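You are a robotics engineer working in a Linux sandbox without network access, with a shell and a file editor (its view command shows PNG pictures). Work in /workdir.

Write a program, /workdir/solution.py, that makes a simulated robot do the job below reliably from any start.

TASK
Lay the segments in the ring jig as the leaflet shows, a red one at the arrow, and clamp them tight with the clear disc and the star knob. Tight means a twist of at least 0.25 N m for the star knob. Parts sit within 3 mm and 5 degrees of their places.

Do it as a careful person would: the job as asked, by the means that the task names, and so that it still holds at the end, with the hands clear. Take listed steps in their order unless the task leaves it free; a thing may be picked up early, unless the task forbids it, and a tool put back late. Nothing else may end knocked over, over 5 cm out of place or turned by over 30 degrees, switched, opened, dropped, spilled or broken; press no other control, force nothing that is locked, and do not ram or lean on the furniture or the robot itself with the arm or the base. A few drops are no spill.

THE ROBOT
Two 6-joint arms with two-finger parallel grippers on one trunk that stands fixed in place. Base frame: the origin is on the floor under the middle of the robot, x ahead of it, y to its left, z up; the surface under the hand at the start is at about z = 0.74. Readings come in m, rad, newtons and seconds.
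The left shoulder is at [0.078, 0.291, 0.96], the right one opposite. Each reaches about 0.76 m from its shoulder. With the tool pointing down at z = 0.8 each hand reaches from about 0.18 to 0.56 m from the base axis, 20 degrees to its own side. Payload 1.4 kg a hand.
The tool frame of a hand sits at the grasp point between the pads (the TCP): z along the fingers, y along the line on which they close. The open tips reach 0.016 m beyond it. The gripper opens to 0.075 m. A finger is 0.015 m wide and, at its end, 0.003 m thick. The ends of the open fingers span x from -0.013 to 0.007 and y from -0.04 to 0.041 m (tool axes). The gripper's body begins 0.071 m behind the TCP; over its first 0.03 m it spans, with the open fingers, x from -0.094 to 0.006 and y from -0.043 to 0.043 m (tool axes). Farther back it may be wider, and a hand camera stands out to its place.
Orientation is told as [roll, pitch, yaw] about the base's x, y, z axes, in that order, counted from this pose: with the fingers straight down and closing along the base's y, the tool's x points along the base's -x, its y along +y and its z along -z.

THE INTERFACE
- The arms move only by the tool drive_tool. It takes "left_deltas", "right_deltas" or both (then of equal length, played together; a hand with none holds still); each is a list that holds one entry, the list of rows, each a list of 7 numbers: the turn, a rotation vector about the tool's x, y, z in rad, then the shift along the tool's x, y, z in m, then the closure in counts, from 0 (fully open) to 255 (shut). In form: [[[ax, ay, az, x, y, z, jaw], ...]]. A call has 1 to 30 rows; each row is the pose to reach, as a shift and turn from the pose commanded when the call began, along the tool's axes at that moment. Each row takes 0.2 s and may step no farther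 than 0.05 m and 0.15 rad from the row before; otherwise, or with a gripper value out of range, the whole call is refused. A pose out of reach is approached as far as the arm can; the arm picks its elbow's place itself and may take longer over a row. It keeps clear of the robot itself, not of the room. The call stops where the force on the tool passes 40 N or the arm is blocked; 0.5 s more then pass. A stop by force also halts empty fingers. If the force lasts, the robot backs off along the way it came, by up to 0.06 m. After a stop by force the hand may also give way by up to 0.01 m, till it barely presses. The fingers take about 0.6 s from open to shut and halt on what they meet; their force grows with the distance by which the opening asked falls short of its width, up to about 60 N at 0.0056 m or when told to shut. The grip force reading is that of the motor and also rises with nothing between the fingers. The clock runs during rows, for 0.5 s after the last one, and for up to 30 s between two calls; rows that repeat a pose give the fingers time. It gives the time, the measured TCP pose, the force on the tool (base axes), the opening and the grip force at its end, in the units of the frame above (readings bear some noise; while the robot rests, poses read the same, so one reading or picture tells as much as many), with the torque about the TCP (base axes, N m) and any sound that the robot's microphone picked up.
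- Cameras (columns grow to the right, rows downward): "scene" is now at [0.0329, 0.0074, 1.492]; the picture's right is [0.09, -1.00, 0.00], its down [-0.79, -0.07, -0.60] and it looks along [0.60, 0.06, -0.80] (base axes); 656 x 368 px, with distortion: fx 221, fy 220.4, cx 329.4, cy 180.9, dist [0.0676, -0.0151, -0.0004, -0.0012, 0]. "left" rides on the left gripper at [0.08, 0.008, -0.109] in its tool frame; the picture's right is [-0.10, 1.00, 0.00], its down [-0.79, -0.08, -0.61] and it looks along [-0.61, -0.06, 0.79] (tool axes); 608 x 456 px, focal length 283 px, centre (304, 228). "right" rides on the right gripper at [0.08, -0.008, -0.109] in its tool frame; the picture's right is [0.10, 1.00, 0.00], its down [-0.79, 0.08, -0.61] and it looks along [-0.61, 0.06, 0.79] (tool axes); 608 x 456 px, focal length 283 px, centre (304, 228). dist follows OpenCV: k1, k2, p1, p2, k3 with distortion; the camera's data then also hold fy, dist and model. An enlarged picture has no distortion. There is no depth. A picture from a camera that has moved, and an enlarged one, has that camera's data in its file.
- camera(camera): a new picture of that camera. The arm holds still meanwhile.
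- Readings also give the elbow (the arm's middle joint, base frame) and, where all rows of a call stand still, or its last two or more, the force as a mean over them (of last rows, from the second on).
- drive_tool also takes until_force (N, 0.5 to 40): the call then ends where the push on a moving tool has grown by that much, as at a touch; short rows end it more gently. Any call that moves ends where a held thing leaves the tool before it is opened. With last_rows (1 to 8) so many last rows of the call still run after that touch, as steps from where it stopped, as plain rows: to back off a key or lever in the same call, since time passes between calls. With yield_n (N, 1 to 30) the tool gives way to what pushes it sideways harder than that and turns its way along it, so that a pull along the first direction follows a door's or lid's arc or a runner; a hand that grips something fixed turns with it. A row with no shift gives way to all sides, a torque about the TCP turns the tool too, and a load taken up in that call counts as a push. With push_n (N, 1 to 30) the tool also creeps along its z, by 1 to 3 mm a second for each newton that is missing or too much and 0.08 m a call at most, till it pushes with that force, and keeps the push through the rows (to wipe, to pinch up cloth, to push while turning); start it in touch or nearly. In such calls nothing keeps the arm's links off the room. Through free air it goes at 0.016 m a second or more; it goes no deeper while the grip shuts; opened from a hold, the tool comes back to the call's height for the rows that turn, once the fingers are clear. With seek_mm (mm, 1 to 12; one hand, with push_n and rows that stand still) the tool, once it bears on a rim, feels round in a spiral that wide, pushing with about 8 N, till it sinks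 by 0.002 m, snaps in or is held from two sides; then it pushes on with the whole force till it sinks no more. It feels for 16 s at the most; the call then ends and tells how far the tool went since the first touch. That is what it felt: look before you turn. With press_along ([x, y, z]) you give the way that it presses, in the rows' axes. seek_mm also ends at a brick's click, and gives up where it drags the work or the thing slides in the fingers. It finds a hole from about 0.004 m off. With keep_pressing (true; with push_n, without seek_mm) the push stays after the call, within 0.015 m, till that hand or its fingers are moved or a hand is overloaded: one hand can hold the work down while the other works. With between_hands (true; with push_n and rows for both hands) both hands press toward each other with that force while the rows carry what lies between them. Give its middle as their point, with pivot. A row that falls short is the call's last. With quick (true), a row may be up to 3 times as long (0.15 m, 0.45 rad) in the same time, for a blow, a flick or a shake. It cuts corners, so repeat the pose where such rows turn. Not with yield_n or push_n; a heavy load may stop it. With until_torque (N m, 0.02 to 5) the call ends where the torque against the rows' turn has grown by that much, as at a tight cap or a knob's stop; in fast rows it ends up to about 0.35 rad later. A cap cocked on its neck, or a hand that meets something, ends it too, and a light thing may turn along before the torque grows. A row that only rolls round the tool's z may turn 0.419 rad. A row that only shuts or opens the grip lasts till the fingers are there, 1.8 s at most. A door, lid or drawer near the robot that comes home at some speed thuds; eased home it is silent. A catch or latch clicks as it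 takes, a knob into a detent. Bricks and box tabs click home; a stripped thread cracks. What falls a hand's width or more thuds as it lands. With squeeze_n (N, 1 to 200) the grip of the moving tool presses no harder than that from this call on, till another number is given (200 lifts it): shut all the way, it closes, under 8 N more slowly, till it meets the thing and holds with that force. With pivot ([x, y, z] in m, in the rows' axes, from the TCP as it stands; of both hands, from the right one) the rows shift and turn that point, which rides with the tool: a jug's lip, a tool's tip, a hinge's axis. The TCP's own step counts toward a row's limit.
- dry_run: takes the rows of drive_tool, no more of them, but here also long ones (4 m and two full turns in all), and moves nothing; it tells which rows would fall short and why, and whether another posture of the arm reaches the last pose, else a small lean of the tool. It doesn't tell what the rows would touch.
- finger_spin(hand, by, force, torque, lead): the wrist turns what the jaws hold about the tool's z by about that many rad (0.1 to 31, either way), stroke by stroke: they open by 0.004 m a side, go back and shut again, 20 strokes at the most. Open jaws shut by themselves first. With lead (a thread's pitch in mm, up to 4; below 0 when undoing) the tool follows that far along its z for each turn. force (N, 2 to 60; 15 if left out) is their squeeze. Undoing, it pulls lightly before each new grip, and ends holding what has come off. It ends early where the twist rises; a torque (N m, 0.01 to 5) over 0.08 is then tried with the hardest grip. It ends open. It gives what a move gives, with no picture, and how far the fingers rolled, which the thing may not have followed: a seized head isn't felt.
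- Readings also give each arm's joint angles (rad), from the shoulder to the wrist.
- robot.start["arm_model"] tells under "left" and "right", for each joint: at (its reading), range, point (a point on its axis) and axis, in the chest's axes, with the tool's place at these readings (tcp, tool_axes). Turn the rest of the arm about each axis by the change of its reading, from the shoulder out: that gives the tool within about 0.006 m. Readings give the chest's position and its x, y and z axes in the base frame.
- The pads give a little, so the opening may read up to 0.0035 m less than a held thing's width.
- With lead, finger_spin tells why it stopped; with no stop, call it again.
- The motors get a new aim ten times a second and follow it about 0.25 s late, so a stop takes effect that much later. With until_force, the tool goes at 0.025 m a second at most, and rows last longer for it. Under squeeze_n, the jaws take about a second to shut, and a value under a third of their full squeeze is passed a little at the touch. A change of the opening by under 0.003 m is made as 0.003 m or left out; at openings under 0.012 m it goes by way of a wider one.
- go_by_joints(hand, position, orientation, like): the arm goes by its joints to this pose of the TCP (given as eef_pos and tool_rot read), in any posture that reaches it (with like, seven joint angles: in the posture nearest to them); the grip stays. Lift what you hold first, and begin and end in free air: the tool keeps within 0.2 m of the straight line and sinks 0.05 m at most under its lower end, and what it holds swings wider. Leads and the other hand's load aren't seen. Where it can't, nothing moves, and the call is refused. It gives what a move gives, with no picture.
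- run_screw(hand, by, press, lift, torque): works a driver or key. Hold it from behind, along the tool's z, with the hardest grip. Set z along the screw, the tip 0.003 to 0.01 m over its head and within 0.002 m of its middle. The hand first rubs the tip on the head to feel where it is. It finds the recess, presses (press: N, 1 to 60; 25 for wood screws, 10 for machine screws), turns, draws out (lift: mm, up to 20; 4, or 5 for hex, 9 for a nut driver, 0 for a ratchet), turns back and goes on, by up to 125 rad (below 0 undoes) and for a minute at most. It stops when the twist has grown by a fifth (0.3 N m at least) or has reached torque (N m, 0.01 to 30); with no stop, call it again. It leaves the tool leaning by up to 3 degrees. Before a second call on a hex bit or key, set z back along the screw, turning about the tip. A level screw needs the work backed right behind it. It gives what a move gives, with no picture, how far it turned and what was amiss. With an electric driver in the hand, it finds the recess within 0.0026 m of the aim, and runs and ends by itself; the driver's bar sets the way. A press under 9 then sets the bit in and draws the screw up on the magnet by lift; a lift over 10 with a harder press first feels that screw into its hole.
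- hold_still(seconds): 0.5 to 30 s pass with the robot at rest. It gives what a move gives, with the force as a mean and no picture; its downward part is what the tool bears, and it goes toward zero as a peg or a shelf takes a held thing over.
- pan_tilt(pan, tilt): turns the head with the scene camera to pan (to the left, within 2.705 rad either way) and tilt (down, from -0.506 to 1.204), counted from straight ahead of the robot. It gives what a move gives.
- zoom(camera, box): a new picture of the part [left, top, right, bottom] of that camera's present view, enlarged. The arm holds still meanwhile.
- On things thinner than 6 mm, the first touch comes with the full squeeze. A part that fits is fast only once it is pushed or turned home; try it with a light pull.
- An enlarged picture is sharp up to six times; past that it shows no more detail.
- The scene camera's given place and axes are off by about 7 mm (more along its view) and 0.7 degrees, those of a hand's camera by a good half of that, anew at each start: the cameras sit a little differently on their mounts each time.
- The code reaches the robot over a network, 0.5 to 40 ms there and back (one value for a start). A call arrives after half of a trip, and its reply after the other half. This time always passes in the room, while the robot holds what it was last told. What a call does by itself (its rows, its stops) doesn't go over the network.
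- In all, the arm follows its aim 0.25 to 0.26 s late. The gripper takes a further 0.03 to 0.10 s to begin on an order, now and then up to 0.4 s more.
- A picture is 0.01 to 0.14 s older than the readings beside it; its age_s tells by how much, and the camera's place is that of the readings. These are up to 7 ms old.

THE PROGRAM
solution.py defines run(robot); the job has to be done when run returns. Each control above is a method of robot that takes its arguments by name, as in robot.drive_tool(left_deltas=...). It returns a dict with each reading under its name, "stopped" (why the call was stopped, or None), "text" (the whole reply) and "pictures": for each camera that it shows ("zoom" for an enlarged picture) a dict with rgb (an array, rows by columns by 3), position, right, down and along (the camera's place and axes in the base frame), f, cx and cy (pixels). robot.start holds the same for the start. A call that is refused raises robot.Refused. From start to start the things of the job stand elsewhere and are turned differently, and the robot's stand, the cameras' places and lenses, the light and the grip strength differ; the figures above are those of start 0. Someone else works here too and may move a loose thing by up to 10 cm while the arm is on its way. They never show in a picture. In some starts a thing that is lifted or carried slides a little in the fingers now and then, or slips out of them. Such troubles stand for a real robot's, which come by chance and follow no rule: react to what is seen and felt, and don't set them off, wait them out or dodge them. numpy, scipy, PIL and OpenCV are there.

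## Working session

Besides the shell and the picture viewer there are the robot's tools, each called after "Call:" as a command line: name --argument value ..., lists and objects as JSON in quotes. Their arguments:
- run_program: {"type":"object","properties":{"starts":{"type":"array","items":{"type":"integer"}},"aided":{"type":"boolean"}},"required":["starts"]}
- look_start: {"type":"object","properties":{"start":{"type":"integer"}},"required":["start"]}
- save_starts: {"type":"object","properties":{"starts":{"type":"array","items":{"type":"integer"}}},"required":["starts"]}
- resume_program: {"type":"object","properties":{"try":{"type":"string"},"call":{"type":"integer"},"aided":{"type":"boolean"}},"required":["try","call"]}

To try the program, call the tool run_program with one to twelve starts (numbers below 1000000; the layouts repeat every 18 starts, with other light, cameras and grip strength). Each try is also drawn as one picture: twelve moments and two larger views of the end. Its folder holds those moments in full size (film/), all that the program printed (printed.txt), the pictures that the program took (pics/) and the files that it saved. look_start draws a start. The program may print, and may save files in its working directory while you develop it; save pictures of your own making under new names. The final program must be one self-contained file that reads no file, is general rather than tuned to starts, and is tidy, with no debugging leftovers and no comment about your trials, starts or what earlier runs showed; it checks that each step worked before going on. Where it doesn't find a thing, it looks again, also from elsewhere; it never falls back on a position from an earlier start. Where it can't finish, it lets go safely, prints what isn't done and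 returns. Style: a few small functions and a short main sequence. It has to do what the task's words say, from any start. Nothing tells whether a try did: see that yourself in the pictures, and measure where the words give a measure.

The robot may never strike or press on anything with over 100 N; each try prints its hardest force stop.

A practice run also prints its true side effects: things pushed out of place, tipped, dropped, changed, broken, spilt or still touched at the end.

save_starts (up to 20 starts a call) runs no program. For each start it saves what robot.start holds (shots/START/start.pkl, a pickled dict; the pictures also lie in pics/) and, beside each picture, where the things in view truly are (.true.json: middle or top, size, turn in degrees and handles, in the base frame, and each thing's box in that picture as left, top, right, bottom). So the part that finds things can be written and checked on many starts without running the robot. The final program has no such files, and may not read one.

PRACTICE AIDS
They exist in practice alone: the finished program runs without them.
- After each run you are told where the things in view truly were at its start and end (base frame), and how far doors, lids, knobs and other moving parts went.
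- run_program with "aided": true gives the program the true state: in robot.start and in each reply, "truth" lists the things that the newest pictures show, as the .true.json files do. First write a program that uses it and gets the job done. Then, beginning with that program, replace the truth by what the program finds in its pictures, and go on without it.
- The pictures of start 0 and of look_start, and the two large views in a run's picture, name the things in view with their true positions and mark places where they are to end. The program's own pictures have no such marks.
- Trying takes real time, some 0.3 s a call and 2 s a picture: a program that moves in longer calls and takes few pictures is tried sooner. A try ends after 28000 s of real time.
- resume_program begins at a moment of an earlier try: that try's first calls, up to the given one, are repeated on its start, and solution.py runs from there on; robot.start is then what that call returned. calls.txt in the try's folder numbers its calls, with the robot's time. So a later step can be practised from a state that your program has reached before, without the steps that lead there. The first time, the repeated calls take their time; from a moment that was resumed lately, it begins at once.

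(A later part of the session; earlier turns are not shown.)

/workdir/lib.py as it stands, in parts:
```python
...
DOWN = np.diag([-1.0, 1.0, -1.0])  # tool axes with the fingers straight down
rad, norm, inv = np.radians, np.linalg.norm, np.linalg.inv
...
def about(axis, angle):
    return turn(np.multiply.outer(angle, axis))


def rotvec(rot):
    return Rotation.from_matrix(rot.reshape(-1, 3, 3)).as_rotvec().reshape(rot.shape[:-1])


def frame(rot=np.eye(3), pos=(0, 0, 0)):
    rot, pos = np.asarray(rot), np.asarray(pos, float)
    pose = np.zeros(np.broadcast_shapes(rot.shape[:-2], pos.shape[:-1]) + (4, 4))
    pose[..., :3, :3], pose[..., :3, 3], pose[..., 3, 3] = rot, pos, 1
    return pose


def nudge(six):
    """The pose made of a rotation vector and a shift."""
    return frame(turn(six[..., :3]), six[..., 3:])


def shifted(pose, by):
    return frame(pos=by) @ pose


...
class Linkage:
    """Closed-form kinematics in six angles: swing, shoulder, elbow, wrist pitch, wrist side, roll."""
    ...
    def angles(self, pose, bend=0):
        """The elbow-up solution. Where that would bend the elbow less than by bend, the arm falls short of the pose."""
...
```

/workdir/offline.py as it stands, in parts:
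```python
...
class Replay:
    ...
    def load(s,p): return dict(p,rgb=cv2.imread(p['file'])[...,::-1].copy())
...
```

```bash
cd /workdir && cat > t76.py <<'E'
from lib import *
import pickle
np.set_printoptions(precision=3, suppress=True, linewidth=200)
R=pickle.load(open('armdata.pkl','rb'))
for (run,k),d in R.items():
    out=d['out']
    if len(out)<25 or d['lay'] not in (2,8,9,7): continue
    link=Linkage.__new__(Linkage); link.__dict__.update(d['link'])
    mot=np.array([o[1] for o in out]); true=np.array([o[2] for o in out])@inv(d['a']['mount'])
    w=np.array([1 if o[0]=='take' else .4 for o in out])[:,None]
    usual=link.angles(frame(DOWN,[0.38,link.foot[1],0.82])); read=link.pose(usual)[:3,3]
    scale=np.r_[.002,.002,.012,.01,.01,.003,[.02]*3,[.2]*3,[1]*1]
    def base(x): return frame(pos=read)@nudge(x[:6])@frame(pos=-read)
    def c(x): return read-link.pose(usual+x[6:12])[:3,3]
    def m1(x): return base(x)@shifted(link.pose(mot+x[6:12]),c(x))
    def m2(x): return base(x)@link.pose(link.angles(shifted(link.pose(mot),c(x)))+x[6:12])
    def m3(x):  # compensation by the first joints, worked out anew in each posture, share x[12]
        p=link.pose(mot+x[6:12]); cc=link.pose(mot)[:,:3,3]-p[:,:3,3]
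        return base(x)@shifted(p,c(x)*(1-x[12])+x[12]*cc)
    def m4(x):  # shift turns with the swing
        p=link.pose(mot+x[6:12]); cc=(about(Z,mot[:,0]*x[12])@c(x))
        return base(x)@shifted(p,cc)
    s=f"{d['lay']:2d} {run[4:]:9s}{'LR'[k]} n{len(out):3d}"
    for pose in (m1,m2,m3,m4):
        def miss(x):
            t=inv(true)@pose(x); return np.r_[x/scale,(w*rotvec(t[:,:3,:3])/.008).ravel(),(w*t[:,:3,3]/.002).ravel()]
        r=least_squares(miss,np.zeros(13),x_scale=scale); x=r.x
        e=norm((pose(x)-true)[:,:3,3],axis=1); a=norm(rotvec((inv(true)@pose(x))[:,:3,:3]),axis=1)
        print(s,pose.__name__,f'cost {r.cost:5.0f} rms {np.sqrt((e**2).mean())*1e3:.1f} max {e.max()*1e3:.0f} ang {np.sqrt((a**2).mean()):.3f}',(x[3:6]*1e3).round(0),x[6:])
E
python3 t76.py
```

```text
 2 start38  R n 54 m1 cost    51 rms 3.7 max 7 ang 0.009 [6. 1. 4.] [ 0.003 -0.008 -0.008  0.202 -0.04  -0.036  0.   ]
 2 start38  R n 54 m2 cost    40 rms 2.9 max 6 ang 0.008 [5. 1. 4.] [ 0.001 -0.017  0.024  0.185 -0.03  -0.041  0.   ]
 2 start38  R n 54 m3 cost    35 rms 2.5 max 5 ang 0.008 [8. 2. 8.] [-0.     0.015 -0.039  0.208 -0.04  -0.038 -0.236]
 2 start38  R n 54 m4 cost    39 rms 3.2 max 6 ang 0.009 [7. 3. 5.] [-0.006  0.013 -0.027  0.199 -0.04  -0.044 -0.209]
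 2 start56  L n 28 m1 cost    17 rms 2.4 max 4 ang 0.010 [-3. 14.  2.] [ 0.005  0.006 -0.004  0.031 -0.009  0.053  0.   ]
 2 start56  L n 28 m2 cost    17 rms 2.4 max 4 ang 0.010 [-3. 14.  2.] [ 0.008  0.006 -0.006  0.033 -0.008  0.054  0.   ]
 2 start56  L n 28 m3 cost    17 rms 2.1 max 4 ang 0.010 [-4. 14.  2.] [ 0.001  0.005 -0.004  0.032 -0.009  0.052 -0.278]
 2 start56  L n 28 m4 cost    16 rms 1.9 max 3 ang 0.010 [-3. 13.  2.] [-0.001  0.01  -0.007  0.029 -0.009  0.052 -0.657]
 2 start56  R n 54 m1 cost    32 rms 2.3 max 5 ang 0.010 [-1.  8.  4.] [ 0.006  0.007 -0.012  0.192 -0.04  -0.027  0.   ]
 2 start56  R n 54 m2 cost    34 rms 2.7 max 5 ang 0.010 [-0.  6.  4.] [ 0.014  0.005 -0.006  0.191 -0.027 -0.029  0.   ]
 2 start56  R n 54 m3 cost    30 rms 2.0 max 4 ang 0.010 [-1.  9.  5.] [ 0.004  0.011 -0.017  0.192 -0.04  -0.028 -0.07 ]
 2 start56  R n 54 m4 cost    32 rms 2.3 max 4 ang 0.010 [-1.  9.  4.] [ 0.003  0.008 -0.014  0.193 -0.04  -0.028 -0.035]
 2 start110 R n 58 m1 cost    29 rms 2.5 max 5 ang 0.008 [-2. -8.  3.] [-0.004 -0.008  0.002  0.193 -0.042 -0.038  0.   ]
 2 start110 R n 58 m2 cost    32 rms 2.9 max 7 ang 0.008 [ -2. -10.   3.] [-0.005 -0.014  0.007  0.199 -0.032 -0.039  0.   ]
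 2 start110 R n 58 m3 cost    25 rms 2.0 max 4 ang 0.008 [-1. -7.  5.] [-0.005  0.006 -0.02   0.199 -0.042 -0.038 -0.142]
 2 start110 R n 58 m4 cost    26 rms 2.3 max 5 ang 0.008 [-1. -7.  4.] [-0.009  0.008 -0.01   0.188 -0.042 -0.043 -0.141]
 7 start61  L n 30 m1 cost    29 rms 1.9 max 4 ang 0.012 [2. 9. 0.] [ 0.004  0.006 -0.014 -0.048  0.027 -0.03   0.   ]
 7 start61  L n 30 m2 cost    30 rms 2.0 max 4 ang 0.012 [1. 9. 0.] [ 0.005  0.004 -0.009 -0.052  0.026 -0.03   0.   ]
 7 start61  L n 30 m3 cost    28 rms 1.8 max 3 ang 0.012 [2. 9. 1.] [ 0.004  0.007 -0.017 -0.047  0.026 -0.031  0.143]
 7 start61  L n 30 m4 cost    28 rms 1.7 max 3 ang 0.012 [2. 9. 1.] [ 0.005  0.012 -0.018 -0.052  0.026 -0.03   0.191]
 7 start61  R n 44 m1 cost    35 rms 1.7 max 6 ang 0.010 [-0.  5.  2.] [ 0.002  0.017  0.013 -0.052  0.016 -0.075  0.   ]
 7 start61  R n 44 m2 cost    35 rms 1.7 max 6 ang 0.010 [-0.  5.  2.] [ 0.001  0.016  0.014 -0.051  0.016 -0.075  0.   ]
 7 start61  R n 44 m3 cost    34 rms 1.7 max 5 ang 0.010 [-0.  5.  1.] [ 0.002  0.014  0.012 -0.048  0.016 -0.075 -0.098]
 7 start61  R n 44 m4 cost    34 rms 1.7 max 5 ang 0.010 [0. 6. 2.] [-0.001  0.019  0.01  -0.051  0.016 -0.078  0.248]
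 8 start44  L n 31 m1 cost    27 rms 3.0 max 5 ang 0.008 [0. 3. 1.] [-0.007  0.013 -0.018  0.077 -0.042  0.045  0.   ]
 8 start44  L n 31 m2 cost    25 rms 2.6 max 4 ang 0.009 [0. 2. 1.] [-0.006  0.012 -0.01   0.069 -0.042  0.047  0.   ]
 8 start44  L n 31 m3 cost    26 rms 2.7 max 4 ang 0.008 [0. 3. 2.] [-0.009  0.014 -0.019  0.077 -0.041  0.045 -0.117]
 8 start44  L n 31 m4 cost    24 rms 2.3 max 4 ang 0.008 [-0.  1.  1.] [-0.011  0.019 -0.024  0.075 -0.042  0.045 -0.364]
 8 start44  R n 48 m1 cost    25 rms 1.2 max 2 ang 0.011 [ 2. -2.  1.] [ 0.007  0.003  0.004 -0.028  0.024 -0.013  0.   ]
 8 start44  R n 48 m2 cost    25 rms 1.2 max 2 ang 0.011 [ 2. -2.  1.] [ 0.007  0.003  0.005 -0.028  0.025 -0.013  0.   ]
 8 start44  R n 48 m3 cost    25 rms 1.2 max 2 ang 0.011 [ 2. -2.  1.] [ 0.007  0.003  0.004 -0.028  0.024 -0.013 -0.025]
 8 start44  R n 48 m4 cost    25 rms 1.2 max 2 ang 0.011 [ 2. -2.  1.] [ 0.007  0.002  0.005 -0.028  0.024 -0.012 -0.122]
 8 start80  R n 86 m1 cost   110 rms 2.3 max 13 ang 0.010 [-4.  4.  1.] [ 0.002 -0.008  0.004 -0.021  0.017 -0.016  0.   ]
 8 start80  R n 86 m2 cost   110 rms 2.3 max 13 ang 0.010 [-4.  4.  1.] [ 0.002 -0.007  0.005 -0.022  0.017 -0.016  0.   ]
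 8 start80  R n 86 m3 cost   109 rms 2.2 max 13 ang 0.010 [-4.  4.  1.] [-0.    -0.005 -0.    -0.02   0.017 -0.018  0.318]
 8 start80  R n 86 m4 cost   109 rms 2.2 max 13 ang 0.010 [-4.  5.  1.] [ 0.011 -0.    -0.004 -0.021  0.017 -0.017  0.494]
 9 start45  L n 48 m1 cost    18 rms 1.3 max 2 ang 0.007 [ -3. -11.   3.] [ 0.011 -0.    -0.005  0.075  0.045 -0.025  0.   ]
 9 start45  L n 48 m2 cost    18 rms 1.3 max 2 ang 0.007 [ -3. -11.   3.] [ 0.009 -0.    -0.006  0.077  0.044 -0.025  0.   ]
 9 start45  L n 48 m3 cost    17 rms 1.1 max 2 ang 0.007 [ -3. -12.   3.] [ 0.01   0.002 -0.006  0.074  0.045 -0.025 -0.109]
 9 start45  L n 48 m4 cost    16 rms 1.1 max 2 ang 0.007 [ -3. -12.   3.] [ 0.013  0.002 -0.008  0.076  0.045 -0.023 -0.188]
 9 start45  R n 32 m1 cost    10 rms 1.3 max 3 ang 0.007 [ -3. -13.   2.] [0.005 0.001 0.003 0.034 0.022 0.032 0.   ]
 9 start45  R n 32 m2 cost    10 rms 1.3 max 3 ang 0.007 [ -3. -13.   2.] [0.004 0.    0.002 0.036 0.022 0.032 0.   ]
 9 start45  R n 32 m3 cost     9 rms 1.2 max 3 ang 0.007 [ -3. -12.   2.] [ 0.005  0.003 -0.002  0.037  0.022  0.032 -0.193]
 9 start45  R n 32 m4 cost     9 rms 1.2 max 3 ang 0.007 [ -3. -12.   2.] [ 0.004  0.005 -0.002  0.035  0.022  0.031 -0.232]
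```

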